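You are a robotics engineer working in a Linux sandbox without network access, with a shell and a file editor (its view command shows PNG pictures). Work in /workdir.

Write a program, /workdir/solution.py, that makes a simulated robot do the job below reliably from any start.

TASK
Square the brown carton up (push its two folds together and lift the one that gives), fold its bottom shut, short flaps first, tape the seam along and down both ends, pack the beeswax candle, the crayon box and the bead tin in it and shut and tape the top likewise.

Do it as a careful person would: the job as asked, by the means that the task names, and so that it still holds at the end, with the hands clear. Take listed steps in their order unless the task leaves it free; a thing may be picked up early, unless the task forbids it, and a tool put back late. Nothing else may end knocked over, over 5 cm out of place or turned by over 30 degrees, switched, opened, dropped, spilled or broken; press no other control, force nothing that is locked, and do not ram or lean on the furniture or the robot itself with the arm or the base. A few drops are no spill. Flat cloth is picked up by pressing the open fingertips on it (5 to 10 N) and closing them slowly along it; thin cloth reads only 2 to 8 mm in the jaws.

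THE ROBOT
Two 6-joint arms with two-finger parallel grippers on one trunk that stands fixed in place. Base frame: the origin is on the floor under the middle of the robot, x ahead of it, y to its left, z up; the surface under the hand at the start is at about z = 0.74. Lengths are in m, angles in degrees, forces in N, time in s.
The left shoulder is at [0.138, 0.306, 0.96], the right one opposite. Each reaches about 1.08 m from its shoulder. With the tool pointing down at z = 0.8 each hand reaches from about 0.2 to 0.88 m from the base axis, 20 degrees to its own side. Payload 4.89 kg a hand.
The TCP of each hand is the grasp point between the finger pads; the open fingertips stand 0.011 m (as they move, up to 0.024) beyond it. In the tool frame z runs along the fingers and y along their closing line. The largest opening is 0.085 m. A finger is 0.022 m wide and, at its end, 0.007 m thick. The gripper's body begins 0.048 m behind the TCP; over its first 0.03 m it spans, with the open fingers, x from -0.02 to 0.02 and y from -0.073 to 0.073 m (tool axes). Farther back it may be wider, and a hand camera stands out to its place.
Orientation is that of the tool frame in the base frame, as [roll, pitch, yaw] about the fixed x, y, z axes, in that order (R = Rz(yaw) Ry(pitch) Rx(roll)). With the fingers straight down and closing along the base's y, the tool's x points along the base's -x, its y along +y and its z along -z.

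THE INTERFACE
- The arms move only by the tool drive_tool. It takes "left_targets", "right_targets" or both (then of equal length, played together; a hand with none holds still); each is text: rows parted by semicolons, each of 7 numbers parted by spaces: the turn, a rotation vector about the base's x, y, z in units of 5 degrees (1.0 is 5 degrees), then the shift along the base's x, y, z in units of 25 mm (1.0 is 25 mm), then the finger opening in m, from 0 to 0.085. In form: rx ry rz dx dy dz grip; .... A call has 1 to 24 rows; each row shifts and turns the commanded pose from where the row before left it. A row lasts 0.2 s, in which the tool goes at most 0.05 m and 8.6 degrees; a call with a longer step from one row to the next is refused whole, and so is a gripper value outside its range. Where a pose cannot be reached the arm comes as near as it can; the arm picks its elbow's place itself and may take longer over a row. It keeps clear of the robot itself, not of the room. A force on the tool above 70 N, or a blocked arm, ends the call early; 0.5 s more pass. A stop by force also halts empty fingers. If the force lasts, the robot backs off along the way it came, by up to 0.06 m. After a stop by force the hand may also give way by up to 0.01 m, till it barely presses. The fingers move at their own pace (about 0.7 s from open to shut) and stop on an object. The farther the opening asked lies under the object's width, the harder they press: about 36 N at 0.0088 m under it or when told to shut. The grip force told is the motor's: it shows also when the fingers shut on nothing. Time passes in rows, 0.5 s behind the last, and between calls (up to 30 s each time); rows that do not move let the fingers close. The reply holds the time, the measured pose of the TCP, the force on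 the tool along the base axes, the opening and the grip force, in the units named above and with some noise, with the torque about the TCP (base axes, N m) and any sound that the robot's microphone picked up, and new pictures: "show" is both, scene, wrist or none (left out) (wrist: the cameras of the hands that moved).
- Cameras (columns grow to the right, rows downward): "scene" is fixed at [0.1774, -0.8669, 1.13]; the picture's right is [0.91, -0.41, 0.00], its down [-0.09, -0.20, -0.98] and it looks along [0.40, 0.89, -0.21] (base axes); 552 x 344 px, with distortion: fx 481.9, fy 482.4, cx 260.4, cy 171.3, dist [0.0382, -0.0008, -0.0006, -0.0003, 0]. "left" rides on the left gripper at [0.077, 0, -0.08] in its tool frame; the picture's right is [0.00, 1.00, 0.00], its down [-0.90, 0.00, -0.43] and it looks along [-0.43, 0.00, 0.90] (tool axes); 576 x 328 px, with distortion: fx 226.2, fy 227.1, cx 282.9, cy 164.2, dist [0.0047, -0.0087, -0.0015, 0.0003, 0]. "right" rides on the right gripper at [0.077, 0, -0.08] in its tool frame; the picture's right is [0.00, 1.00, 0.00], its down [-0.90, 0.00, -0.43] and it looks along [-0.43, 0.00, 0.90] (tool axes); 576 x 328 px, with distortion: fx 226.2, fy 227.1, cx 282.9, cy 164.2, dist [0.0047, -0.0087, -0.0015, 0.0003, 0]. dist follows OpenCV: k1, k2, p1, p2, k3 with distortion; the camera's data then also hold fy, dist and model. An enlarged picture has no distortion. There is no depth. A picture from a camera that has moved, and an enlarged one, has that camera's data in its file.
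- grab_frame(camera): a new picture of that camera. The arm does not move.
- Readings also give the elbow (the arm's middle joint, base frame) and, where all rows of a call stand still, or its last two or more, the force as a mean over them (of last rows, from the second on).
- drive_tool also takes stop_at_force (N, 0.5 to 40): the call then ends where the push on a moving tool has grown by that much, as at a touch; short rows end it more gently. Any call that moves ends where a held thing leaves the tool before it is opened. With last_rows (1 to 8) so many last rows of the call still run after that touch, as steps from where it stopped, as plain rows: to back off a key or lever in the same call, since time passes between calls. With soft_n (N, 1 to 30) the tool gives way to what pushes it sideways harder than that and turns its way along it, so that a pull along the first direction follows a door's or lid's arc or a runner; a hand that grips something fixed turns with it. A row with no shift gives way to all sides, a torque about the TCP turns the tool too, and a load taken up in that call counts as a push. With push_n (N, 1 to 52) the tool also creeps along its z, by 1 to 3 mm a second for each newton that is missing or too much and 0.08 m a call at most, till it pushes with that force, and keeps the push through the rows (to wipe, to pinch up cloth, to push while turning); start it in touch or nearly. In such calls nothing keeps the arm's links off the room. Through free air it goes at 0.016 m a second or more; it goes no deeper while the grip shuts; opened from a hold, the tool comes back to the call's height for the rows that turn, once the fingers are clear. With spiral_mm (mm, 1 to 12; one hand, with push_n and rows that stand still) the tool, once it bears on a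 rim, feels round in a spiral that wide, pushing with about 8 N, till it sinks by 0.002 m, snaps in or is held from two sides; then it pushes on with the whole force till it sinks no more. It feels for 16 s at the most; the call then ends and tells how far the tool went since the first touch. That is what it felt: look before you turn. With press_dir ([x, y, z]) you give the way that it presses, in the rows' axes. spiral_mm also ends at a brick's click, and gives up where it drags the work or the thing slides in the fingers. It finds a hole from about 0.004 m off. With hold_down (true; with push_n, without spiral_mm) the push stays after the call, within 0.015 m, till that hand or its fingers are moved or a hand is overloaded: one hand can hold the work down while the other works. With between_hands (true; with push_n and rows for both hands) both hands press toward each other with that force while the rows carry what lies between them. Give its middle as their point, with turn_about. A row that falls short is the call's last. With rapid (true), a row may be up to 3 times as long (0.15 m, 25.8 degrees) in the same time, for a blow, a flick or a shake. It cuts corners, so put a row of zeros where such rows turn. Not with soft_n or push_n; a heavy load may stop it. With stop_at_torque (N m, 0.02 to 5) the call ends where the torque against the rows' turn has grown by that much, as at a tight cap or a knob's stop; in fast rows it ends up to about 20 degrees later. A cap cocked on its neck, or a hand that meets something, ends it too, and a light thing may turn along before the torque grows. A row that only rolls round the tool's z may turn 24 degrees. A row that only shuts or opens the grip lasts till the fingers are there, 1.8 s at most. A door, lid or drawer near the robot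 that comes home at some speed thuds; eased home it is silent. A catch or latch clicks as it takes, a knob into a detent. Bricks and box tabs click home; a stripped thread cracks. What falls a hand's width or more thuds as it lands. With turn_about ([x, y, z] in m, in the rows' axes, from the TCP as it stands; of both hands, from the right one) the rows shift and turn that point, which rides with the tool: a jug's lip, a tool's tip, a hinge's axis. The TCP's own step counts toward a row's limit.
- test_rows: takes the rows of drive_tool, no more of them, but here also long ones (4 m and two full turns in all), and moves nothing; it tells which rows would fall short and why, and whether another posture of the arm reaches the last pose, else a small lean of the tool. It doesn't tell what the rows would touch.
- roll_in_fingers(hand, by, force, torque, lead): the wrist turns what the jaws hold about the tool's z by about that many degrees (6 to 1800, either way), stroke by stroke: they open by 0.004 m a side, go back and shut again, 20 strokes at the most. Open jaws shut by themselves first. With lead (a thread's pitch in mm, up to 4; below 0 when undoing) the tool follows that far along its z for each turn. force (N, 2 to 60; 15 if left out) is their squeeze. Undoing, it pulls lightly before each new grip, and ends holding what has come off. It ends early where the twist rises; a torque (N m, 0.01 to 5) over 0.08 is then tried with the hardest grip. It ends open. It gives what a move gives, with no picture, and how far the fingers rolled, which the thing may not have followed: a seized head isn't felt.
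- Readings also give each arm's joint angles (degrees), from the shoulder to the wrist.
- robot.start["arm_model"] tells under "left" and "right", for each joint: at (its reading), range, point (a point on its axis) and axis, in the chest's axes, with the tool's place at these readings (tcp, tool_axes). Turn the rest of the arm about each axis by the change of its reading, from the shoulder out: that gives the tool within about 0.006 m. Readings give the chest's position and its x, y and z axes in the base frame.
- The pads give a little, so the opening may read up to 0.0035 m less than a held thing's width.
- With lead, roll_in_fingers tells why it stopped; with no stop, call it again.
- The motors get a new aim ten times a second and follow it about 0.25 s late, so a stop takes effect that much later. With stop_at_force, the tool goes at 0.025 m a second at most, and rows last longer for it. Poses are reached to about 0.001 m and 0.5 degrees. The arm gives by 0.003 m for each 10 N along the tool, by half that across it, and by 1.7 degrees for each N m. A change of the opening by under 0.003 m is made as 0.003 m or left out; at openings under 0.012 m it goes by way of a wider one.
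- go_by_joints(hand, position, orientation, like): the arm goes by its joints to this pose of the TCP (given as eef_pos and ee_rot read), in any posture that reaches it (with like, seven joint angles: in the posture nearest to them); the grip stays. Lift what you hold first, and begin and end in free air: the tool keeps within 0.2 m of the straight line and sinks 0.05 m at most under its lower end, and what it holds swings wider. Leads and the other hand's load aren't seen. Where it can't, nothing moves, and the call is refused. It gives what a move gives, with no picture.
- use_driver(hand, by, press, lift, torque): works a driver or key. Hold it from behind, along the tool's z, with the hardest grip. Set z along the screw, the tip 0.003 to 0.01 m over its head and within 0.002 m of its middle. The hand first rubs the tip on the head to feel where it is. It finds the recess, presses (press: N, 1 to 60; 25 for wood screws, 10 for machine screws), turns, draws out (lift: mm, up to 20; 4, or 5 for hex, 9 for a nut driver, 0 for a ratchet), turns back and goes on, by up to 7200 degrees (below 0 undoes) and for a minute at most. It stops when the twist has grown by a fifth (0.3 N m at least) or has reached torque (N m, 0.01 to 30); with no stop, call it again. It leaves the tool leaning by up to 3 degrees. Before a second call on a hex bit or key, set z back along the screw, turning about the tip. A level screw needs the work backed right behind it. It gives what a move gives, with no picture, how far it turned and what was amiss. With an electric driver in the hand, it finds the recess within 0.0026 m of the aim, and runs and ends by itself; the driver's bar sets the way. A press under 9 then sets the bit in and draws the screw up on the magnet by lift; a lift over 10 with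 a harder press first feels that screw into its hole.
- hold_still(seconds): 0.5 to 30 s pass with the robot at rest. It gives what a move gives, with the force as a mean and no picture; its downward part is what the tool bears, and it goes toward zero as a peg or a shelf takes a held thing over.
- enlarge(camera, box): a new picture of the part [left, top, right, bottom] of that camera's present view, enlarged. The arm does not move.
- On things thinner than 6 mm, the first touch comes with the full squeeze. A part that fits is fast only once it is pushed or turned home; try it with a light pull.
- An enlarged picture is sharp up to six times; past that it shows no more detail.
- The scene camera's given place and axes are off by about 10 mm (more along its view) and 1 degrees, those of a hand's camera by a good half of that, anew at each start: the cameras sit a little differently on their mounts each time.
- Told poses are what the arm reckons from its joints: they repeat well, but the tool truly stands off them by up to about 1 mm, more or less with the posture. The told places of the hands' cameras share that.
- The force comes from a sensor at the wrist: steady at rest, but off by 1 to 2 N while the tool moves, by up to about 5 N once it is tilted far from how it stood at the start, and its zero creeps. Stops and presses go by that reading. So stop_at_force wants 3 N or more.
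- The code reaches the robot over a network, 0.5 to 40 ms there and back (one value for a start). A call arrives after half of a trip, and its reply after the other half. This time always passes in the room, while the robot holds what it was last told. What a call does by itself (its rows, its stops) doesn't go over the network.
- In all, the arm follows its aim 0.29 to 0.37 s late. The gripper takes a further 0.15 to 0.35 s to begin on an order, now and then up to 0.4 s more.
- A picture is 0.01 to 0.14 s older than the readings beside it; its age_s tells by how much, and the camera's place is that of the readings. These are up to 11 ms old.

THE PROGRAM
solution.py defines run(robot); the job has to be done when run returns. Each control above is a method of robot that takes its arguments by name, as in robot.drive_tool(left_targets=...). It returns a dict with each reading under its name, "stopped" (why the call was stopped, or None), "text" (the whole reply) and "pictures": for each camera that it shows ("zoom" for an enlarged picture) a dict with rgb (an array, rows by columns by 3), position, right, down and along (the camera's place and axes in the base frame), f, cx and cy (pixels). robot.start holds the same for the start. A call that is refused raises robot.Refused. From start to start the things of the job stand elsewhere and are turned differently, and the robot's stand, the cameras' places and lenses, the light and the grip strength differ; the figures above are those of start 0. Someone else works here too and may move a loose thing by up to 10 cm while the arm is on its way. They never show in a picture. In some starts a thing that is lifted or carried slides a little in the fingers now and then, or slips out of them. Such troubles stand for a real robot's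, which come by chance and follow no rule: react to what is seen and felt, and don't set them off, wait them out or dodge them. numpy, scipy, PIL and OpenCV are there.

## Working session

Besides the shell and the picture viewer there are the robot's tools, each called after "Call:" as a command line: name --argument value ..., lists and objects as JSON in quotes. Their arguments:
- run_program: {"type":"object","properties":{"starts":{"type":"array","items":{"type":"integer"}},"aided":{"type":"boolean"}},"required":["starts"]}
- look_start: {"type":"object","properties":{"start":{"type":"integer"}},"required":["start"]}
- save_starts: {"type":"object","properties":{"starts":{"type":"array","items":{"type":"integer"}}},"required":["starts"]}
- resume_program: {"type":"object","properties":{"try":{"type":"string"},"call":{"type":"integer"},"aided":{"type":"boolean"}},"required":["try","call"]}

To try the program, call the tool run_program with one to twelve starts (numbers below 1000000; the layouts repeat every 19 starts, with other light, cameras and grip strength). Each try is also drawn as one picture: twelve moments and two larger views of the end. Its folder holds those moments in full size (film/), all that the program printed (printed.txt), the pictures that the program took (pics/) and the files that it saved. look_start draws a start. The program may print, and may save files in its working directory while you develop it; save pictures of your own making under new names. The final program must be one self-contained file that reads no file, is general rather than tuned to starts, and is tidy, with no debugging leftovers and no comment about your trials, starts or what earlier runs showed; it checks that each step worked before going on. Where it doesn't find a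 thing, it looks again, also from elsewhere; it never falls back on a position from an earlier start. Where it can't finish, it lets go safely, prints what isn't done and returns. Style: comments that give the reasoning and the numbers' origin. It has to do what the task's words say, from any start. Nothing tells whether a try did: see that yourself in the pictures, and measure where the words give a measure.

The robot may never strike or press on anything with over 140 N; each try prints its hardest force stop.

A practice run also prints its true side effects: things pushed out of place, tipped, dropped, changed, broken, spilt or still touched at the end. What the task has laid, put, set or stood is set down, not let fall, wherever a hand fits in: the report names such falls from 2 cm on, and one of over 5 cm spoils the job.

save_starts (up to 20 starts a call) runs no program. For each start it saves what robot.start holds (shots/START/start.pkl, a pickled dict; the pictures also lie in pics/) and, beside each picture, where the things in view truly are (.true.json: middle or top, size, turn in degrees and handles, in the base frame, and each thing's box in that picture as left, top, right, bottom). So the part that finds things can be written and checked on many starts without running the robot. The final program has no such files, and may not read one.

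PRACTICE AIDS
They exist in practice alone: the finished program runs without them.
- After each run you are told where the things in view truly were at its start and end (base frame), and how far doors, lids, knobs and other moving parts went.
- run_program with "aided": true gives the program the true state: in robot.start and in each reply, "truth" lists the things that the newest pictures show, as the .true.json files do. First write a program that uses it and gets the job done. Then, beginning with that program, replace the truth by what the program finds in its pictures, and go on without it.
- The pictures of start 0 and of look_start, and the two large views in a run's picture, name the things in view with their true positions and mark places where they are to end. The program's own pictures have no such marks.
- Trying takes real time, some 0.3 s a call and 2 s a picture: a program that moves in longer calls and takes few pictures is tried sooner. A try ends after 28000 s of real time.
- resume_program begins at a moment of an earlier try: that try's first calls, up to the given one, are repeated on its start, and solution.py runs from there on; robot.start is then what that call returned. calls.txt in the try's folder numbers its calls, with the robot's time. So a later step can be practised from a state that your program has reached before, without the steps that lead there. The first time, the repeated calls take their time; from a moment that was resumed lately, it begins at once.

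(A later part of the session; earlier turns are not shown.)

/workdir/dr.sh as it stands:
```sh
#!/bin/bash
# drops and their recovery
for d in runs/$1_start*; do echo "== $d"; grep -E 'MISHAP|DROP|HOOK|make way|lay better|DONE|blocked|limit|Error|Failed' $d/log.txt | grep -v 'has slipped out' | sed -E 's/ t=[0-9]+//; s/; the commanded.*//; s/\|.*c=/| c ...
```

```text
start 89: the program ran to its end; ended at 517 s after 310 calls; force stops 0; side effects: parcel gun on the floor; picture: runs/061_start89/film.png
truly, at the start (base frame, m): beeswax candle middle [1.005, 0.036, 0.765], turned -9.0 degrees; brown carton inside top [0.753, -0.064, 0.818], turned -124.0 degrees; crayon box middle [1.018, 0.123, 0.763], turned -9.0 degrees; bead tin middle [1.031, 0.21, 0.763], turned -9.0 degrees; brown carton back bottom flap middle [0.633, -0.164, 0.751], turned to 0.0 degrees (shut 90.0, open 0.0); brown carton right bottom flap middle [0.617, -0.196, 0.744], turned to -0.0 degrees (shut 90.0, open 0.0); brown carton left bottom flap middle [0.739, -0.012, 0.748], turned to 0.0 degrees (shut 90.0, open 0.0); blue tape gun middle [0.545, -0.357, 0.769], turned -46.0 degrees; brown carton back wall middle [0.707, -0.213, 0.751], turned to 178.0 degrees (shut 90.0, open 0.0); brown carton right wall middle [0.688, -0.243, 0.744], turned to 2.0 degrees (shut 90.0, open 0.0); brown carton front bottom flap middle [0.716, -0.039, 0.742], turned to 0.0 degrees (shut 90.0, open 0.0); brown carton back top flap middle [0.781, -0.262, 0.751], turned to 0.0 degrees (shut 90.0, open 0.0); brown carton left wall middle [0.809, -0.059, 0.748], turned to 2.0 degrees (shut 90.0, open 0.0)
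truly, at the end (base frame, m): brown carton middle [0.739, -0.034, 0.866], turned 177.0 degrees; beeswax candle middle [1.005, 0.036, 0.765], turned -9.0 degrees; brown carton inside top [0.735, -0.111, 0.911], turned 177.0 degrees; crayon box middle [1.018, 0.123, 0.763], turned -9.0 degrees; bead tin middle [1.031, 0.21, 0.763], turned -9.0 degrees; pink t-shirt middle [0.533, -0.614, 0.772], its own corners (two of the hem, then the upper outer ends) [[0.442, -0.561, 0.742], [0.495, -0.634, 0.741], [0.533, -0.716, 0.743], [0.572, -0.521, 0.741]], the middle of its top edge [0.625, -0.658, 0.749], 23% lying open
truly, parts that move: brown carton back bottom flap turns from 90 (shut) to 0 (open) degrees: 0 at the start, 0 to 90.1 on the way, 89.9 at the end; brown carton right bottom flap turns from 90 (shut) to 0 (open) degrees: -0 at the start, -0 to 98.4 on the way, 89.8 at the end; brown carton left bottom flap turns from 90 (shut) to 0 (open) degrees: 0 at the start, 0 to 95.6 on the way, 89.8 at the end; brown carton back wall turns from 90 (shut) to 0 (open) degrees: 178 at the start, 45 to 178 on the way, 92.2 at the end; brown carton right wall turns from 90 (shut) to 0 (open) degrees: 2 at the start, 2 to 135 on the way, 87.8 at the end; brown carton front bottom flap turns from 90 (shut) to 0 (open) degrees: 0 at the start, 0 to 90.1 on the way, 90.1 at the end; brown carton back top flap turns from 90 (shut) to 0 (open) degrees: 0 at the start, -0.3 to 3.5 on the way, 0.9 at the end; brown carton left wall turns from 90 (shut) to 0 (open) degrees: 2 at the start, 2 to 135.1 on the way, 87.8 at the end
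tape the bottom: the tape gun has slipped out of the fingers
put the gun back after taping the bottom: the tape gun is not to be seen
put the gun back after taping the bottom: the tape gun is not to be seen
put the gun back after taping the bottom: the tape gun is not to be seen
put the gun back after taping the bottom: the tape gun is not to be seen
put the gun back after taping the bottom: the tape gun is not to be seen
put the gun back after taping the bottom: the tape gun is not to be seen
put the gun back after taping the bottom: the tape gun is not to be seen
put the gun back after taping the bottom: the tape gun is not to be seen
put the gun back after taping the bottom: the tape gun is not to be seen
put the gun back after taping the bottom: the tape gun is not to be seen
"solution.py", line 1976, in main
    job.do(*step)
    ~~~~~~^^^^^^^
  File "solution.py", line 1838, in do
    raise Failed('five attempts have failed')
<run_path>.Failed: five attempts have failed

start 73: the program ran to its end; ended at 795 s after 424 calls; force stops 0; side effects: none; picture: runs/061_start73/film.png
truly, at the start (base frame, m): brown carton middle [0.619, 0.198, 0.742], turned -116.0 degrees; beeswax candle middle [0.66, 0.566, 0.765], turned 126.0 degrees; brown carton inside top [0.579, 0.218, 0.818], turned -116.0 degrees; crayon box middle [0.589, 0.515, 0.763], turned 126.0 degrees; bead tin middle [0.517, 0.463, 0.763], turned 126.0 degrees; brown carton back bottom flap middle [0.473, 0.103, 0.751], turned to 0.0 degrees (shut 90.0, open 0.0); brown carton right bottom flap middle [0.461, 0.069, 0.744], turned to -0.0 degrees (shut 90.0, open 0.0); brown carton back wall middle [0.553, 0.063, 0.751], turned to 178.0 degrees (shut 90.0, open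 0.0); brown carton back top flap middle [0.633, 0.024, 0.751], turned to 0.0 degrees (shut 90.0, open 0.0); red project board middle [0.589, 0.515, 0.744], turned 126.0 degrees; brown carton front bottom flap middle [0.539, 0.237, 0.742], turned to 0.0 degrees (shut 90.0, open 0.0); blue tape gun middle [0.59, -0.158, 0.769], turned -9.0 degrees; brown carton left bottom flap middle [0.558, 0.267, 0.748], turned to 0.0 degrees (shut 90.0, open 0.0); brown carton left wall middle [0.634, 0.229, 0.748], turned to 2.0 degrees (shut 90.0, open 0.0); brown carton front top flap middle [0.699, 0.159, 0.742], turned to 0.0 degrees (shut 90.0, open 0.0); brown carton left top flap middle [0.711, 0.192, 0.748], turned to 0.0 degrees (shut 90.0, open 0.0)
truly, at the end (base frame, m): brown carton middle [0.574, 0.256, 0.792], turned -1.0 degrees; red project board middle [0.589, 0.515, 0.744], turned 126.0 degrees; pink t-shirt middle [0.761, -0.358, 0.772], its own corners (two of the hem, then the upper outer ends) [[0.659, -0.384, 0.742], [0.748, -0.399, 0.741], [0.834, -0.429, 0.743], [0.721, -0.264, 0.741]], the middle of its top edge [0.857, -0.323, 0.749], 23% lying open; blue tape gun middle [0.593, -0.16, 0.769], turned -10.0 degrees
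truly, parts that move: brown carton back bottom flap turns from 90 (shut) to 0 (open) degrees: 0 at the start, 0 to 90.3 on the way, 90 at the end; brown carton right bottom flap turns from 90 (shut) to 0 (open) degrees: -0 at the start, -0 to 100.8 on the way, 89.7 at the end; brown carton back wall turns from 90 (shut) to 0 (open) degrees: 178 at the start, 45 to 178 on the way, 91.3 at the end; brown carton back top flap turns from 90 (shut) to 0 (open) degrees: 0 at the start, 0 to 90.3 on the way, 90 at the end; brown carton front bottom flap turns from 90 (shut) to 0 (open) degrees: 0 at the start, 0 to 90.3 on the way, 90 at the end; brown carton left bottom flap turns from 90 (shut) to 0 (open) degrees: 0 at the start, 0 to 96.8 on the way, 89.7 at the end; brown carton left wall turns from 90 (shut) to 0 (open) degrees: 2 at the start, 2 to 135.1 on the way, 88.7 at the end; brown carton front top flap turns from 90 (shut) to 0 (open) degrees: 0 at the start, -1.4 to 90.3 on the way, 90.3 at the end
tape the bottom: the tape gun has slipped out of the fingers
tape the top: the tape gun has slipped out of the fingers
DONE

start 75: the program ran to its end; ended at 546 s after 333 calls; force stops 0; side effects: parcel gun on the floor; picture: runs/061_start75/film.png
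truly, at the start (base frame, m): brown carton middle [0.677, 0.108, 0.742], turned -58.0 degrees; beeswax candle middle [0.529, 0.498, 0.765], turned -171.0 degrees; brown carton inside top [0.639, 0.085, 0.818], turned -58.0 degrees; crayon box middle [0.542, 0.411, 0.763], turned -171.0 degrees; bead tin middle [0.555, 0.324, 0.763], turned -171.0 degrees; red project board middle [0.542, 0.411, 0.744], turned -171.0 degrees; brown carton back bottom flap middle [0.682, -0.066, 0.751], turned to 0.0 degrees (shut 90.0, open 0.0); brown carton front bottom flap middle [0.602, 0.061, 0.742], turned to 0.0 degrees (shut 90.0, open 0.0); brown carton left bottom flap middle [0.586, 0.093, 0.748], turned to 0.0 degrees (shut 90.0, open 0.0); brown carton right bottom flap middle [0.704, -0.093, 0.744], turned to -0.0 degrees (shut 90.0, open 0.0); blue tape gun middle [0.637, -0.218, 0.769], turned -15.0 degrees; brown carton back wall middle [0.757, -0.018, 0.751], turned to 178.0 degrees (shut 90.0, open 0.0); brown carton left wall middle [0.658, 0.138, 0.748], turned to 2.0 degrees (shut 90.0, open 0.0); brown carton right wall middle [0.776, -0.048, 0.744], turned to 2.0 degrees (shut 90.0, open 0.0); brown carton back top flap middle [0.832, 0.029, 0.751], turned to 0.0 degrees (shut 90.0, open 0.0); brown carton front top flap middle [0.752, 0.156, 0.742], turned to 0.0 degrees (shut 90.0, open 0.0)
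truly, at the end (base frame, m): brown carton middle [0.66, 0.241, 0.866], turned 159.0 degrees; beeswax candle middle [0.529, 0.498, 0.765], turned -171.0 degrees; brown carton inside top [0.633, 0.169, 0.911], turned 159.0 degrees; crayon box middle [0.542, 0.411, 0.763], turned -171.0 degrees; bead tin middle [0.555, 0.324, 0.763], turned -171.0 degrees; red project board middle [0.542, 0.411, 0.744], turned -171.0 degrees
truly, parts that move: brown carton back bottom flap turns from 90 (shut) to 0 (open) degrees: 0 at the start, -0.8 to 90.3 on the way, 90 at the end; brown carton front bottom flap turns from 90 (shut) to 0 (open) degrees: 0 at the start, 0 to 90.3 on the way, 90.3 at the end; brown carton left bottom flap turns from 90 (shut) to 0 (open) degrees: 0 at the start, 0 to 96.4 on the way, 90 at the end; brown carton right bottom flap turns from 90 (shut) to 0 (open) degrees: -0 at the start, -0 to 100.2 on the way, 90 at the end; brown carton back wall turns from 90 (shut) to 0 (open) degrees: 178 at the start, 45 to 178 on the way, 92.6 at the end; brown carton left wall turns from 90 (shut) to 0 (open) degrees: 2 at the start, 2 to 135.1 on the way, 87.4 at the end; brown carton right wall turns from 90 (shut) to 0 (open) degrees: 2 at the start, 2 to 135 on the way, 87.4 at the end; brown carton back top flap turns from 90 (shut) to 0 (open) degrees: 0 at the start, -0.5 to 5.4 on the way, -0.5 at the end
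tape the bottom: the tape gun has slipped out of the fingers
put the gun back after taping the bottom: the tape gun is not to be seen
put the gun back after taping the bottom: the tape gun is not to be seen
put the gun back after taping the bottom: the tape gun is not to be seen
put the gun back after taping the bottom: the tape gun is not to be seen
put the gun back after taping the bottom: the tape gun is not to be seen
put the gun back after taping the bottom: the tape gun is not to be seen
put the gun back after taping the bottom: the tape gun is not to be seen
put the gun back after taping the bottom: the tape gun is not to be seen
put the gun back after taping the bottom: the tape gun is not to be seen
put the gun back after taping the bottom: the tape gun is not to be seen
"solution.py", line 1976, in main
    job.do(*step)
    ~~~~~~^^^^^^^
  File "solution.py", line 1838, in do
    raise Failed('five attempts have failed')
<run_path>.Failed: five attempts have failed
```

```bash
cd /workdir; ./dr.sh 061; for d in runs/061_start*; do echo $d $(grep 'drop after' $d/log.txt | awk '{printf "%.2f ",$3}'); done
```

```text
== runs/061_start57
[129] DROP at [ .52 -.04  1.12] -> None None None | c=[.66 .31 .86] yaw=168.0;[165] ! back after taping the bottom the tape gun is not to be seen;[180] ! back after taping the bottom the tape gun is not to be seen;[195] ! back after taping the bottom the tape gun is not to be seen;[210] ! back after taping the bottom the tape gun is not to be seen;[225] ! back after taping the bottom the tape gun is not to be seen;[240] ! back after taping the bottom the tape gun is not to be seen;[255] ! back after taping the bottom the tape gun is not to be seen;[270] ! back after taping the bottom the tape gun is not to be seen;[285] ! back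 after taping the bottom the tape gun is not to be seen;[300] ! back after taping the bottom the tape gun is not to be seen;<run_path>.Failed: five attempts have failed;
== runs/061_start58
[129] DROP at [.3  .12 1.06] -> None None None | c=[.59 .19 .86] yaw=-177.0;[172] lay better 2 -.8l;[172] ! back after taping the bottom no hand gets at the tape gun;[190] lay better 1 -1.9r;[190] ! back after taping the bottom no hand gets at the tape gun;[221] lay better 1 -1.8r;[221] ! back after taping the bottom no hand gets at the tape gun;[230] lay better 1 -2.2r;[230] ! back after taping the bottom no hand gets at the tape gun;[239] lay better 1 -2.3r;[239] ! back after taping the bottom no hand gets at the tape gun;<run_path>.Failed: five attempts have failed;
== runs/061_start59
[146] DROP at [ .5  -.07  1.12] -> [.68 -.02 .76] -107.0 176 | c=[.75 .45 .76] yaw=-119.0 tilt=14;[160] ! the carton does not stand as it should;[169] lay better 1 -2.8r;[169] make way [.57 -.14 -11.38] 2.33 .13;[178] ! the carton does not stand as it should;[191] ! the carton does not stand as it should;[198] lay better 1 -2.9r;[198] make way [.57 -.14 -11.38] 2.33 .13;[207] ! the carton does not stand as it should;[220] ! the carton does not stand as it should;[227] lay better 1 -2.9r;[227] make way [.57 -.14 -11.38] 2.33 .13;[236] ! the carton does not stand as it should;[249] ! the carton does not stand as it should;[256] lay better 1 -2.9r;[256] make way [.57 -.14 -11.38] 2.33 .13;[265] ! the carton does not stand as it should;[278] ! the carton does not stand as it should;<run_path>.Failed: five attempts have failed;
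== runs/061_start60
[88] DROP at [.79 .08 1.09] -> None None None | c=[.58 .15 .86] yaw=-18.0;[102] lay better 2 -7.0l;[102] ! no hand gets at the tape gun;[114] lay better 1 -9.1l;[114] ! no hand gets at the tape gun;[124] lay better 1 -9.0l;[124] ! no hand gets at the tape gun;[134] lay better 1 -9.7l;[134] ! no hand gets at the tape gun;<run_path>.Failed: five attempts have failed;
== runs/061_start61
[130] DROP at [ .58 -.23  1.07] -> None None None | c=[.64 .17 .86] yaw=163.0;[160] ! back after taping the bottom the tape gun is not to be seen;[175] ! back after taping the bottom the tape gun is not to be seen;[190] ! back after taping the bottom the tape gun is not to be seen;[205] ! back after taping the bottom the tape gun is not to be seen;[220] ! back after taping the bottom the tape gun is not to be seen;[235] ! back after taping the bottom the tape gun is not to be seen;[250] ! back after taping the bottom the tape gun is not to be seen;[265] ! back after taping the bottom the tape gun is not to be seen;[280] ! back after taping the bottom the tape gun is not to be seen;[295] ! back after taping the bottom the tape gun is not to be seen;<run_path>.Failed: five attempts have failed;
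== runs/061_start63
[130] DROP at [ .4  -.03  1.11] -> [.29 -.06 .78] -21.0 16 | =90 leftT=0 leftW=88 rightB=90 rightT=0 rightW=88;[154] lay better 1 2.4r;[157] ! back after taping the bottom the tape gun is not where it was seen;[166] lay better 1 2.4r;[171] ! back after taping the bottom the fingers do not get down beside the tape gun;[180] lay better 1 2.5r;[185] ! back after taping the bottom the fingers do not get down beside the tape gun;[194] lay better 1 2.5r;[199] ! back after taping the bottom the fingers do not get down beside the tape gun;[208] lay better 1 2.6r;[211] ! back after taping the bottom the tape gun is not where it was seen;<run_path>.Failed: five attempts have failed;
== runs/061_start66
[80] DROP at [ .74 -.14  1.13] -> [.80 -.08 .76] -127.0 176 | c=[.66 .13 .86] yaw=-18.0;[93] lay better 1 .4r
[104] DROP at [ .86 -.04  .93] -> [.81 -.08 .76] -131.0 176 | c=[.66 .13 .86] yaw=-18.0;[116] lay better 1 1.5r;[119] ! the tape gun is not where it was seen;[130] lay better 1 .4r;[150] lay better 2 5.6r;[163] ! a thing does not come to rest where it should;[180] lay better 2 5.6r
[463] DROP at [.4  .07 1.01] -> None None None | c=[.66 .13 .79] yaw=.0;[496] ! back after taping the top the tape gun is not to be seen;[511] ! back after taping the top the tape gun is not to be seen;[526] ! back after taping the top the tape gun is not to be seen;[541] ! back after taping the top the tape gun is not to be seen;[556] ! back after taping the top the tape gun is not to be seen;[571] ! back after taping the top the tape gun is not to be seen;[586] ! back after taping the top the tape gun is not to be seen;[601] ! back after taping the top the tape gun is not to be seen;[616] ! back after taping the top the tape gun is not to be seen;[631] ! back after taping the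 top the tape gun is not to be seen;<run_path>.Failed: five attempts have failed;
== runs/061_start69
[110] DROP at [.72 .05 1.12] -> [.69 .19 .76] -8.0 0 | =90 leftT=2 leftW=87 rightB=90 rightT=0 rightW=87 ;[124] lay better 0 2.5l
[156] DROP at [ .56 -.28  1.01] -> [.60 -.36 .78] 22.0 90 | c=[.53 .12 .86] yaw=-18.0;[169] lay better 2 4.0r;[187] lay better 1 5.0r;[205] lay better 2 3.7r
[441] DROP at [ .6  -.19  1.07] -> [.61 -.06 .76] -127.0 176 | c=[.53 .13 .79] yaw=.0;[454] lay better 1 -1.3r;[454] make way [.51 .19 -.04] 1.06 .14;[473] lay better 1 .7r;[476] ! the tape gun is not where it was seen;[487] lay better 1 .7r;[505] lay better 2 3.8r;[645] DONE;
== runs/061_start73
[126] DROP at [ .53 -.17  1.04] -> [.48 -.16 .76] -39.0 0 | c=[.57 .25 .86] yaw=-178.0;[150] lay better 1 3.5r;[170] lay better 2 5.4r
[383] DROP at [ .53 -.17  1.04] -> [.51 -.18 .76] -12.0 0 | c=[.57 .25 .79] yaw=-1.0;[424] DONE;
== runs/061_start75
[164] DROP at [ .5  -.05  1.11] -> None None None | =90 leftT=0 leftW=87 rightB=90 rightT=0 rightW=87 ;[194] ! back after taping the bottom the tape gun is not to be seen;[209] ! back after taping the bottom the tape gun is not to be seen;[224] ! back after taping the bottom the tape gun is not to be seen;[239] ! back after taping the bottom the tape gun is not to be seen;[254] ! back after taping the bottom the tape gun is not to be seen;[269] ! back after taping the bottom the tape gun is not to be seen;[284] ! back after taping the bottom the tape gun is not to be seen;[299] ! back after taping the bottom the tape gun is not to be seen;[314] ! back after taping the bottom the tape gun is not to be seen;[329] ! back after taping the bottom the tape gun is not to be seen;<run_path>.Failed: five attempts have failed;
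== runs/061_start84
[75] lay better 0 1.8r
[193] DROP at [ .44 -.33  1.17] -> None None None | c=[.66 -.25 .86] yaw=-179.0;[223] ! back after taping the bottom the tape gun is not to be seen;[238] ! back after taping the bottom the tape gun is not to be seen;[253] ! back after taping the bottom the tape gun is not to be seen;[268] ! back after taping the bottom the tape gun is not to be seen;[283] ! back after taping the bottom the tape gun is not to be seen;[298] ! back after taping the bottom the tape gun is not to be seen;[313] ! back after taping the bottom the tape gun is not to be seen;[328] ! back after taping the bottom the tape gun is not to be seen;[343] ! back after taping the bottom the tape gun is not to be seen;[358] ! back after taping the bottom the tape gun is not to be seen;<run_path>.Failed: five attempts have failed;
== runs/061_start89
[140] DROP at [ .5  -.24  1.09] -> None None None | c=[.73 -.03 .86] yaw=177.0;[171] ! back after taping the bottom the tape gun is not to be seen;[186] ! back after taping the bottom the tape gun is not to be seen;[201] ! back after taping the bottom the tape gun is not to be seen;[216] ! back after taping the bottom the tape gun is not to be seen;[231] ! back after taping the bottom the tape gun is not to be seen;[246] ! back after taping the bottom the tape gun is not to be seen;[261] ! back after taping the bottom the tape gun is not to be seen;[276] ! back after taping the bottom the tape gun is not to be seen;[291] ! back after taping the bottom the tape gun is not to be seen;[306] ! back after taping the bottom the tape gun is not to be seen;<run_path>.Failed: five attempts have failed;
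runs/061_start57 1.55
runs/061_start58 1.31
runs/061_start59 1.69 0.10
runs/061_start60 1.07 0.71
runs/061_start61 1.89
runs/061_start63 1.70
runs/061_start66 0.61 0.10 1.22
runs/061_start69 1.18 0.17 0.48 0.78
runs/061_start73 1.91 1.93
runs/061_start75 1.66
runs/061_start84 2.02
runs/061_start89 1.49
```

```bash
cd /workdir; cat src/g_poses.py src/f_room.py
```

```text
# ---------------------------------------------------------------- where the hands go
# Poses are (position, orientation, opening) in the carton's frame: x along the seam and away from
# the robot, y to the left, z from the table top.


def on(frame, pose):
    """A pose, or a list of them, taken from a frame (x, y, heading) to the base frame."""
    if isinstance(pose, list):
        return [on(frame, p) for p in pose]
    return placed(frame, pose[0]), turn(Z, frame[2]) @ pose[1], pose[2]


def shifted(pose, by):
    return pose[0] + by, pose[1], pose[2]


def fingertips(point, R, opening):
    """The pose that puts the middle between the fingertips at a point."""
    return np.asarray(point, float) - tip(opening) * R[:, 2], R, opening


def at_fold(hand, angle, squeeze, lap=0.003, lean=0.0):
    """A hand's two fingers against a fold of the carton, which rests on its lowest hinge at y = 0.

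    The wall from that hinge to the fold (0.22 on the left, 0.15 on the right) has risen by angle.
    The fingers stand squeeze too close, and reach down past the fold by lap.
    """
    side = SIDE[hand]
    wall = 0.22 if hand == 'left' else 0.15
    R = leaning(-side * Y, lean)
    point = np.array([0, side * wall * cos(angle), 0.0035 + wall * sin(angle)])
    point += (0.0123 - squeeze) * R[:, 0] + lap * R[:, 2]      # half a finger's width and half the board
    if angle > 45:                          # a steep wall meets the leaning fingers' tips before their sides
        point += side * Y * max(lap, 0) * sin(max(lean + angle - 90, 0))
    point[2] = max(point[2], 0.0005 + 0.011 * sin(lean))
    return fingertips(point, R, 0.05)


def at_wall(hand, height, slope, gap):
    """A hand's two fingers on the middle of a long wall; slope turns both hands about the line between them."""
    inward, along = -SIDE[hand] * Y, sin(slope) * X - cos(slope) * Z
    R = tool(cos(40) * inward + sin(40) * along, sin(40) * inward - cos(40) * along)
    return fingertips(height * Z - (0.0785 + gap) * inward - 0.011 * R[:, 0], R, 0.07)


def on_flap(hinge, inward, angle, radius, R, opening, off=0.0):
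    """Fingertips on the outside of a flap that has been folded inward by angle, radius from its hinge."""
    normal = sin(angle) * Z - cos(angle) * inward
    off += 0.0015 + 0.011 * abs(normal @ R[:, 0]) + 0.007 * abs(normal @ R[:, 1]) / (2 if opening else 1)    # half a board, half a finger
    return fingertips(hinge + radius * (sin(angle) * inward + cos(angle) * Z) + off * normal, R, opening)


def on_far_flap(rim, angle, off=0.0):
    """The right hand, wide open along the seam: its far finger folds the far short flap."""
    pose = on_flap(np.array([HALF_LENGTH, -0.018, rim - 0.004]), -X, angle, np.interp(angle, (0, 90), (0.06, 0.066)),
                   leaning(Y, 0), 0.085, off)
    return shifted(pose, -0.046 * X)


def on_near_flap(rim, angle, off=0.0, turned=0.0):
    return on_flap(np.array([-HALF_LENGTH, -0.012, rim - 0.004]), X, angle, np.interp(angle, (0, 90), (0.06, 0.04)),
                   leaning(level(turned), np.interp(angle, (0, 90), (20, 40))), 0.0, off)


def on_long_flap(hand, rim, angle, lean, off=0.0, turned=0.0):
    side = SIDE[hand]
    return on_flap(np.array([0, side * HALF_WIDTH, rim]), -side * Y, angle, np.interp(angle, (0, 90), (0.062, 0.048)),
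                   leaning(level(-side * (90 - turned)), lean), 0.0, off)


# How the hand holds the gun: where along the handle, how high over its middle, and the fingers' slant towards
# its nose. It is taken close to the roll. Lifted, it sags till the handle's end bears on the hand, 6 degrees on.
TAKEN, HELD = np.array([-0.052, 0, 35]), np.array([-0.052, 0, 41])
ROLLER = np.array([0.141, -0.048, 0.031])


def at_gun(hold):
    """The hand at the handle, in the frame of the lying gun."""
    return np.array([hold[0], -0.0175, 0.029 + hold[1]]), leaning(X, hold[2]), 0.0


def gun_in_hand(hand_pose, hold):
    """Model of the held gun's tape: the roll, and the length that runs from there round the roller."""
    p, R, _ = at_gun(hold)
    edges = 0.007, 0.055
    solids = drum(0.036, 0.011, 0.052, edges), np.r_[drum(*ROLLER[:2], 0.0125, edges), box((0.082,), (0.036,), edges)]
    return [(hand_pose[0] + (solid - p) @ R @ hand_pose[1].T, AMBER) for solid in solids]


def at_handle(lie):
    """The ways to take the gun from above, as it lies: with the camera to the back or the front, and at a slant."""
    point = {GUN: (-0.052, -0.0175, 0.029), GUN_FLIPPED: (-0.07, 0.0185, 0.028), GUN_ON_EDGE: (-0.07, 0, 0.04)}[lie]
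    return [(np.array(point), turn(Y, -lean) @ leaning(side * X, 0), 0.0)
            for side, lean in ((1, 0), (1, 20), (-1, 0), (-1, 20), (1, 35), (-1, 35), (1, -25))]


def tipped(lie, grasp):
    """The hand when it has rolled a fallen gun to the right.

    Such a roll takes a flipped gun onto its edge, and from there onto its plate. It goes past the angle
    at which the gun balances, 60 and 20 degrees.
    """
    height, roll = (0.064, turn(Y, -8) @ turn(X, 72)) if lie is GUN_FLIPPED else (0.046, turn(X, 45))
    return np.array([-0.07, 0, height]), roll @ grasp[1], 0.0


def at_goods(lean, off=0.0):
    """The hand at one of the goods, in its frame; the fingertips stay 7 mm over what it stands on."""
    return np.array([off, 0, 0.028]), leaning(X, lean), 0.075


def gun_axes(dive):
    """The gun standing over the seam with its nose pointing away, and down by dive."""
    nose = cos(dive) * X - sin(dive) * Z
    return np.column_stack([nose, np.cross(-Y, nose), -Y])


def with_roller(point, dive, hold=HELD):
    """The right hand's pose that puts the roller's middle at a point."""
    axes, (p, R, opening) = gun_axes(dive), at_gun(hold)
    return point + axes @ (p - ROLLER), axes @ R, opening


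def on_seam(x, z, facing, dive, force, hold):
    """The roller pressed on the carton at (x, z), where its face looks away from the robot (0), up (90) or back (180).

    Arm and grip give 0.4 mm a newton along the gun, and 1.5 mm across it.
    """
    normal, lever = cos(facing) * X + sin(facing) * Z, unit(gun_axes(dive) @ (ROLLER - at_gun(hold)[0]))
    give = 0.0015 * normal - 0.0011 * lever * (lever @ normal)
    return with_roller(np.array([x, 0, z]) + 0.012 * normal - force * give, dive, hold)


def facing_gun(top):
    """The left hand over the near end; its camera looks along the seam, between the open fingers."""
    return fingertips([-0.08, 0.025, top + 0.11], leaning(X, 60), 0.085)


def over_end(top, side, lean):
    """A hand whose camera looks back and down at the far (1) or near (-1) end wall, between the open fingers."""
    R = leaning(-side * X, -lean)
    camera = np.array([side * 0.114, 0, top - 0.03]) + 0.23 * (side * sin(33) * X + cos(33) * Z)
    return camera - R @ [0.077, 0, -0.08], R, 0.085


def on_both_flaps(top, lean):
    """The left hand with a finger on each long flap, at the near end."""
    return fingertips([-0.08, 0, top + 0.011 * sin(lean)], leaning(X, lean), 0.07)


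def beside_seam(top, towards):
    """The left hand, shut, on the left long flap and clear of the gun's track."""
    return fingertips([0.06, 0.025, top + 0.011 * sin(45)], leaning(level(towards), 45), 0.0)


# ---------------------------------------------------------------- room to work

class Room:
    """The table as a map of what is free, and how easily the arms can take a pose over it."""
    LOW = 0.06      # the height of all that lies about: the gun is the thickest thing, 0.058

    def __init__(self, views, flat, gun):
        # A spot is free if any one picture shows the table there, or if the carton or the gun lies on it.
        self.cells = plan([], 0, flat, 0.9, ())[0]
        free = np.zeros(self.cells.shape[:2], np.uint8)
        for view in views:
            free |= view.read(view.colour['green'] * view.free, view.project(self.cells)) > 0.6
        self.draw(free, placed(flat, FLAT_OUTLINE * 1.02), 1)
        for solid in GUN_BODY:
            self.draw(free, placed(gun, (solid[:, None] + drum(0, 0, 0.015, (0,))).reshape(-1, 3)), 1)
        free = cv2.morphologyEx(free, cv2.MORPH_OPEN, np.ones((2, 2), np.uint8))
        free = cv2.morphologyEx(free, cv2.MORPH_CLOSE, np.ones((3, 3), np.uint8))
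        labels = cv2.connectedComponents(free)[1]
        free = np.uint8(labels == labels[len(free) // 2, len(free) // 2])
        table = cv2.fillConvexPoly(np.zeros_like(free), cv2.convexHull(cv2.findNonZero(free)), 1)
        self.to_edge = self.distances(table)
        self.free = free | (self.to_edge < 0.015)
        self.mark_gun(gun)
        leaflet, score = search(views, LEAFLET, flat, 0.55, LEAFLET.headings)
        self.leaflet = leaflet if score > 0.45 else None

    def mark_gun(self, pose):
        """Enter where the gun lies; None takes it off the map."""
        free = self.free.copy()
        for solid in GUN_BODY if pose is not None else ():
            self.draw(free, placed(pose, solid), 0)
        self.to_things = self.distances(free)

    @staticmethod
    def distances(inside):
        inside = np.uint8(inside)
        return STEP * (cv2.distanceTransform(inside, cv2.DIST_L2, 5) - cv2.distanceTransform(1 - inside, cv2.DIST_L2, 5))

    def index(self, points):
        return np.int32(np.clip(np.round((points[..., :2] - self.cells[0, 0, :2]) / STEP), 0, len(self.cells) - 1))

    def draw(self, layer, points, value):
        cv2.fillConvexPoly(layer, cv2.convexHull(self.index(points)), value)

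    def lookup(self, layer, points):
        index = self.index(points)
        return layer[index[..., 1], index[..., 0]]

    def gaps(self, points, low=LOW):
        """How far these points are from the leaflet and from the low things on the table."""
        height = points[..., 2] - TABLE
        beside, above = self.lookup(self.to_things, points), height - low
        gaps = np.where(above > 0, np.hypot(np.maximum(beside, 0), above), beside)
        if self.leaflet is not None:
            u, v, _ = np.moveaxis((points - [*self.leaflet[:2], 0]) @ turn(Z, self.leaflet[2]), -1, 0)
            out = np.array([sin(27) * height - cos(27) * u, np.abs(v) - 0.21, height - 0.265, u - 0.2])
            gaps = np.minimum(gaps, np.linalg.norm(np.maximum(out, 0), axis=0) + np.minimum(out.max(axis=0), 0))
        return gaps

    def ease(self, frames, why=None, load=None, gaps=None, **ways):
        """For each frame (x, y, heading), how easily the hands take these poses, given in that frame.

        1 stands for 15 degrees to spare in every joint and 15 mm around the arms; below 0 it can't be done.
        """
        frames = np.atleast_2d(frames)
        turns = Rotation.from_euler('z', frames[:, 2:], degrees=True).as_matrix()
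        scores, arms = {}, []
        for hand, way in ways.items():
            p = all_placed(frames, [g[0] for g in way])
            R = turns[:, None] @ np.array([g[1] for g in way])
            spare, _, arm = posture(hand, p, R)
            own = np.array([gripper(g[2]) + (load if load and hand == 'right' else []) for g in way])
            balls = np.concatenate([p[:, :, None] + np.einsum('fnij,nkj->fnki', R, own[..., :3]), arm], axis=2)
            radii = np.r_[own[0, :, 3], [0.06] * 3, [0.05] * 2, 0.105, 0.08, 0.08, 0.085, 0.095]     # the last five with the robot's own margin
            arms.append((balls, radii))
            x, y, z = np.moveaxis(balls[:, :, :-7], -1, 0)
            trunk = np.minimum(np.hypot(x, y) - 0.08, np.hypot(np.maximum(x - 0.15, 0), np.maximum(z - 0.8, 0)))
            scores[hand + ' reach'] = spare / 15
            scores[hand + ' things'] = ((gaps or self.gaps)(balls) - radii).min(axis=2) / 0.015
            scores[hand + ' table'] = (balls[:, :, 4:, 2] - TABLE - radii[4:]).min(axis=2) / 0.015
            scores[hand + ' trunk'] = (trunk - radii[:-7]).min(axis=2) / 0.015
            scores[hand + ' itself'] = between_balls(balls[:, :, :-9], radii[:-9], balls[:, :, -4:], radii[-4:]) / 0.015
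        if len(arms) == 2:
            (left, left_radii), (right, right_radii) = arms
            scores['arms'] = np.minimum(between_balls(left[:, :, -10:], left_radii[-10:], right, right_radii),
                                        between_balls(left, left_radii, right[:, :, -10:], right_radii[-10:])) / 0.015
        if why is not None: why.update({k: v[0] for k, v in scores.items()})
        return np.min([score.min(axis=1) for score in scores.values()], axis=0)


def gripper(opening):
    """Balls (x, y, z, radius) in the tool frame that stand for fingertips, knuckles, body and camera."""
    y = opening / 2
    return [(0, side * at, z, r) for at, z, r in ((y + 0.003, tip(opening) - 0.008, 0.012), (0.3 * y + 0.042, -0.05, 0.02))
            for side in (1, -1)] + [(-0.01, 0, -0.1, 0.045), (0, 0, -0.17, 0.045), (0.08, 0, -0.1, 0.028)]


def from_box(points, place, half, top, hollow=False):
    """How far points are from a box on the table, or from the walls of a hollow one."""
    local = np.abs((points - placed(place, 0 * Z)) @ turn(Z, place[2]))[..., :2] - half
    beside = np.linalg.norm(np.maximum(local, 0), axis=-1) + hollow * np.minimum(local.max(axis=-1), 0)
    return np.hypot(beside, np.maximum(points[..., 2] - TABLE - top, 0))


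def between_balls(a, a_radii, b, b_radii):
    return (np.linalg.norm(a[..., None, :] - b[..., None, :, :], axis=-1) - a_radii[:, None] - b_radii).min(axis=(-1, -2))
```

```bash
cd /workdir; cat src/h_strokes.py src/e_look.py
```

```text
# ---------------------------------------------------------------- the strokes of each step
# A stroke is (speed in m a row, poses of the left hand, poses of the right hand); a hand with no
# poses holds still. Each step has a few variants, so that an arm near its limits can take another.

def pairs(speed, poses):
    return speed, [left for left, _ in poses], [right for _, right in poses]


def folds(left, right, squeeze, lap=0.003, leans=(0, 0)):
    return at_fold('left', left, squeeze, lap, leans[0]), at_fold('right', right, squeeze, lap, leans[1])


def squaring(lean):
    """From the right angle on: past it, and down on the short wall, with the carton's middle at y = 0.

    The creases spring back by 47 degrees, so the walls are bent on to their stop at about 137.
    """
    def stroke(*rows):
        return pairs(0.01, [[shifted(pose, 0.075 * Y) for pose in folds(left, right, squeeze, lap, leans)]
                            for left, right, squeeze, lap, *leans in rows])
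    return [stroke((45, 45, 0.002, 0.01, 0, 0), (55, 55, 0.002, 0.01, 4, 2), (64, 64, 0.002, 0.01, 8, 6),
                   (68.5, 68.5, 0.002, 0.01, 13, 11)),
            stroke((60, 60, 0.002, 0.01, 6, 6), (50, 48, 0.002, 0.01, 0, 6), (60, 36, 0.002, 0.01, lean / 3, 10),
                   (70, 24, 0.002, 0.01, 0.6 * lean, 18), (80, 12, 0.002, 0.01, lean, 26),
                   (86, 5, 0.001, 0.01, lean, 30), (90, 0, 0, 0.01, lean, 32)),
            stroke((90, 0, -0.02, 0, lean, 32), (90, 0, -0.03, -0.07, lean, 32))]


def walls(height, slope, gap):
    return [at_wall(hand, height, slope, gap) for hand in HANDS]


def rolling(before, after, slope, lean=0.0, angle=90):
    """Clamp the carton by its long walls and turn its near side up by angle; before and after are its middle's heights.

    A carton that leans to the left is pushed upright first, as it would jam between the hands.
    3 mm too close on either side is about 10 N. It is carried 12 mm above where its lowest edge would touch.
    """
    def beside(height, left, right):
        return at_wall('left', height, slope, left), at_wall('right', height, slope, right)

    return [pairs(0.045, [beside(before + 0.1, 0.05 + 0.22 * sin(lean), 0.05), beside(before, 0.025 + 0.15 * sin(lean), 0.025)]),
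            pairs(0.006, [beside(before, 0.002, 0.008), walls(before, slope, -0.003)]),
            pairs(0.015, [walls(before * cos(a) + after * sin(a) + 0.012, slope - a, -0.003) for a in np.linspace(0, angle, 13)]),
            pairs(0.004, [walls(after, slope - angle, -0.003)]),
            pairs(0.006, [walls(after, slope - angle, 0.025)]),
            pairs(0.045, [walls(after + 0.15, slope - angle, 0.05)])]


def creasing(rim, variant):
    """Fold the short flaps, then the long ones over them.

    Both short flaps are pushed at once, as one alone would skew the carton. They spring back half way,
    so the right hand's open fingers hold both down till the left long flap lies well over them:
    a push on a flap that is still steep would throw the light carton aside.
    """
    near_turn, left_turn, right_turn = variant

    def near(angle, off=0.0):
        return on_near_flap(rim, angle, off, near_turn)

    def left(angle, lean, off=0.0):
        return on_long_flap('left', rim, angle, lean, off, left_turn)

    def right(angle, off=0.0):
        return on_long_flap('right', rim, angle, 35, off, right_turn)

    return [(0.045, [shifted(near(0, 0.03), 0.05 * Z), near(0, 0.015)],
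             [shifted(on_far_flap(rim, 0, 0.015), 0.05 * Z), on_far_flap(rim, 0, 0.015)]),
            pairs(0.012, [(near(a), on_far_flap(rim, b)) for a, b in (
                (0, 0), (12, 12), (27, 25), (48, 40), (66, 52), (82, 64), (94, 76), (102, 88), (105, 98))]),
            (0.02, [shifted(near(105), by) for by in ([-0.015, 0, 0.022], [-0.055, 0.01, 0.03])], []),
            (0.045, [(np.array([-0.15, 0.15, rim + 0.11]), leaning(unit(X - Y), 25), 0.0),
                     shifted(left(0, 55, 0.02), 0.02 * Z), left(0, 55, 0.02)], []),
            (0.01, [left(a, 55) for a in (0, 10, 20, 35, 55, 68)] + [left(78, 50)], []),
            (0.03, [], [shifted(on_far_flap(rim, 98), 0.12 * Z), shifted(right(0, 0.02), 0.07 * Z), right(0, 0.02)]),
            (0.012, [left(84, 42), left(90, 35), left(90, 35, -0.004)], []),
            (0.012, [], [right(a) for a in (0, 10, 20, 35, 55, 70, 82, 90)] + [right(90, -0.004)]),
            (0.015, [left(90, 35, 0.09)], [right(90, 0.09)])]


def ends(strokes):
    """Both hands' poses at the start and at the end of each stroke."""
    ways = {hand: [] for hand in HANDS}
    for _, *poses in strokes:
        for hand, way in zip(HANDS, poses):
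            way = way or ways[hand][-1:]
            ways[hand] += [way[0], way[-1]]
    return ways


SLOPES = (45, 60, 30, 75)
CREASINGS = ((0, 0, 0), (-35, 30, 0), (0, 0, 30), (-35, 30, 30))

TAPINGS = (list(itertools.product((100, 90), (40, 60))), list(itertools.product((25, 38), (-90, -60))))


def before_taping(top):
    """The gun's way to where its hold is measured: in from the right, behind the flaps, which have sprung back."""
    return [with_roller(np.array([0.135, y, top + 0.06]), 72) for y in (-0.14, 0)]


def taping_ends(rim, part, variant):
    """The outermost poses of the taping's far part (0) and near part (1)."""
    top = rim + 0.0045
    if part == 0:
        dive, lean = variant
        left = [facing_gun(top)] * 2 + [on_both_flaps(top, lean)] * 3
        right, places = before_taping(top), ((0.135, -0.06, dive), (0.128, 0.006, dive), (0.05, 0.012, 60))
    else:
        dive, towards = variant
        left = [beside_seam(top, towards)] * 3
        right, places = [], ((-0.02, 0.012, 50), (-0.12, 0.012, dive), (-0.14, -0.058, dive))
    p, R, _ = at_gun(HELD)
    load = [(*(middle - p) @ R, radius) for middle, radius in (([0.036, 0.011, 0.029], 0.053), ([-0.14, -0.0175, 0.029], 0.02))]
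    return dict(left=left, right=right + [with_roller(np.array([x, 0, top + z]), a) for x, z, a in places], load=load)


# Where the goods go along the carton, the fingers' lean there, and how far off its middle each is held.
# The leans keep the gripper's camera and body off the end flaps; the goods stand 8 mm apart.
SLOTS = {CANDLE: (0.078, 20, 0.0), CRAYONS: (-0.06, -15, 0.03), TIN: (0.0165, 0, 0.0)}
CARRY = 0.235      # the height at which they are carried: 2 cm clear of the open flaps

# ---------------------------------------------------------------- finding things

SURE = 0.62     # recognise() gives 0.7 to 1 for a thing that is there, and up to 0.6 for its look-alikes


class Eyes:
    """Takes the hands' cameras to where they see a thing, and measures it."""

    def __init__(self, robot, arms):
        self.robot, self.arms = robot, arms
        self.cameras = {hand: Camera(robot.start['pictures'][hand]) for hand in HANDS}
        self.first = [View(robot.start['pictures'][hand], self.cameras[hand]) for hand in HANDS]

    def look(self, hand):
        if self.arms.off_aim(hand) and np.linalg.norm(self.arms.force(hand)) < 3:
            self.arms.take_pose(hand)       # the aim has drifted at a stop
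        return View(self.robot.grab_frame(camera=hand)['pictures'][hand], self.cameras[hand])

    def look_from(self, **poses):
        """Pictures from these poses of the hands, or from as near to them as the arms get."""
        with contextlib.suppress(OutOfReach):
            self.arms.travel(**poses)
        return [self.look(hand) for hand in poses]

    @staticmethod
    def viewpoint(hand, pose, height, distance, facing, lean=0.0):
        """A pose from which the part of the picture above the fingers shows a place from this distance."""
        target = np.array([pose[0], pose[1], TABLE + height]) - 0.02 * level(facing)
        inward = np.cross((target - BASE[hand]) * [1, 1, 0], Z)
        options = []
        for extra in range(0, 61, 5):       # a far place is seen at a slant
            R = turn(inward, extra) @ leaning(level(facing), lean)
            options.append((target - (distance - 0.08) * R[:, 2], R, 0.085))
        return max(options, key=lambda o: min(slack(hand, *o[:2]), 15))

    def survey(self):
        """Find the carton, the gun and the goods, and look at them from all sides; returns the views and the places."""
        views, self.first = self.first, []      # a second survey begins afresh: a thing may have been moved
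        starts = {hand: np.array(self.robot.start[hand + '_eef_pos']) for hand in HANDS}
        facing = heading(np.cross(starts['left'] - starts['right'], Z))
        for shift in (-0.04 * X, 0.12 * X, 0.2 * Y, -0.2 * Y):
            views += self.look_from(**{hand: self.viewpoint(hand, starts[hand] + shift, 0, 0.5, facing) for hand in HANDS})
            found = {t: search(views, t, sum(starts.values()) / 2, 0.75, t.headings) for t in (FLAT, GUN, TIN)}
            if all(score > 0.45 for _, score in found.values()):
                break
        else:
            raise Failed('the carton, the tape gun and the goods are not all to be seen')
        flat, gun, tin = (found[t][0] for t in (FLAT, GUN, TIN))
        goods = search(views, CRAYONS, tin, 0.2, CRAYONS.headings)[0]
        facing = heading(goods - gun) - 90
        for turned, lean in ((60, 10), (-60, 0)):
            views += self.look_from(left=self.viewpoint('left', 0.6 * goods + 0.4 * flat, 0, 0.42, facing - turned, lean),
                                    right=self.viewpoint('right', 0.65 * gun + 0.35 * flat, 0, 0.42, facing + turned, lean))
        views += self.look_from(left=self.viewpoint('left', goods, 0.03, 0.3, facing),
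                                right=self.viewpoint('right', gun - 0.03 * level(gun[2]), 0.03, 0.33, facing))
        views += self.look_from(left=self.viewpoint('left', flat, 0, 0.4, facing))
        places = {thing: search(views, thing, near, 0.05, thing.headings)[0] for thing, near in ((FLAT, flat), (GUN, gun))}
        places.update({thing: np.r_[search(views, thing, goods, 0.2, thing.headings)[0], BOARD] for thing in GOODS})
        return views, self.calibrate(views, places)

    def calibrate(self, views, places):
        """Find where the cameras truly sit, and the things' exact places, from the things' known sizes."""
        def all_places(numbers):
            return {thing: np.r_[place, places[thing][3:]] for thing, place in zip(places, numbers[12:].reshape(-1, 3))}

        def scene(numbers):
            for camera, error in zip(self.cameras.values(), numbers[:12].reshape(2, 6)):
                camera.error = error
            return [solid for thing, place in all_places(numbers).items() for solid in thing.model(place)]

        start = np.concatenate([np.zeros(12)] + [place[:3] for place in places.values()])
        numbers, confirmed = fit(views, scene, start, Camera.SPREAD * 2 + [0.02, 0.02, 8] * len(places), (16, 12, 9, 6, 4, 3, 2))
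        log('calibrated', confirmed, numbers[:12], list(all_places(numbers).values()))
        if confirmed < 0.7:
            raise Failed('the pictures do not agree on where the things are')
        return all_places(numbers)

    @staticmethod
    def measure(views, thing, near):
        """A thing's place, if it is within some 15 mm of this one, and the share of its outline that is confirmed."""
        place, confirmed = fit(views, thing.model, near, (0.02, 0.02, 8, 0.005)[:len(near)], (16, 10, 6, 3, 2))
        log('measure', thing.name, place, place - near, confirmed)
        return place, confirmed

    def recognise(self, view, thing, near):
        """The way that a thing lies within 0.25 of a place, where exactly, and how sure that is (0 to 1)."""
        options = []
        for lie in LIES[thing]:
            rough, likeness = search([view], lie, near, 0.25, lie.headings)
            place, confirmed = self.measure([view], lie, np.r_[rough, near[3:]])
            options.append((lie, place, 0.7 * likeness + 0.3 * confirmed))
        log('recognise', thing.name, [o[1:] for o in options])
        return max(options, key=lambda option: option[2])

    def locate(self, thing, hand, near):
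        """Look at a thing from right above. If it has been moved or has fallen, it is sought all around.

        Returns the way that it lies, its place and the view.
        """
        spots = [near[:3] + shift for shift in (0 * X, -0.1 * X, 0.12 * X, 0.25 * Y, -0.25 * Y)]
        for _ in range(8):
            spot = spots.pop(0)
            view, = self.look_from(**{hand: self.viewpoint(hand, spot, 0, 0.48, heading(spot - BASE[hand]))})
            lie, place, sure = self.recognise(view, thing, np.r_[spot, near[3:]])
            if sure > SURE and np.linalg.norm((place[:3] - spot)[:2]) < 0.06:
                return lie, place, view
            if sure > SURE:
                spots.insert(0, place[:3])
            if not spots:
                break
        raise Failed(f'the {thing.name} is not to be seen')

    def look_aslant(self, frame, height, distance=0.43, lean=22):
        """Pictures of a place from its left and its right near corner, by the hands that are free."""
        return self.look_from(**{hand: self.viewpoint(hand, frame, height, distance, frame[2] - 55 * SIDE[hand], lean)
                                 for hand in HANDS if hand not in self.arms.loads})
```

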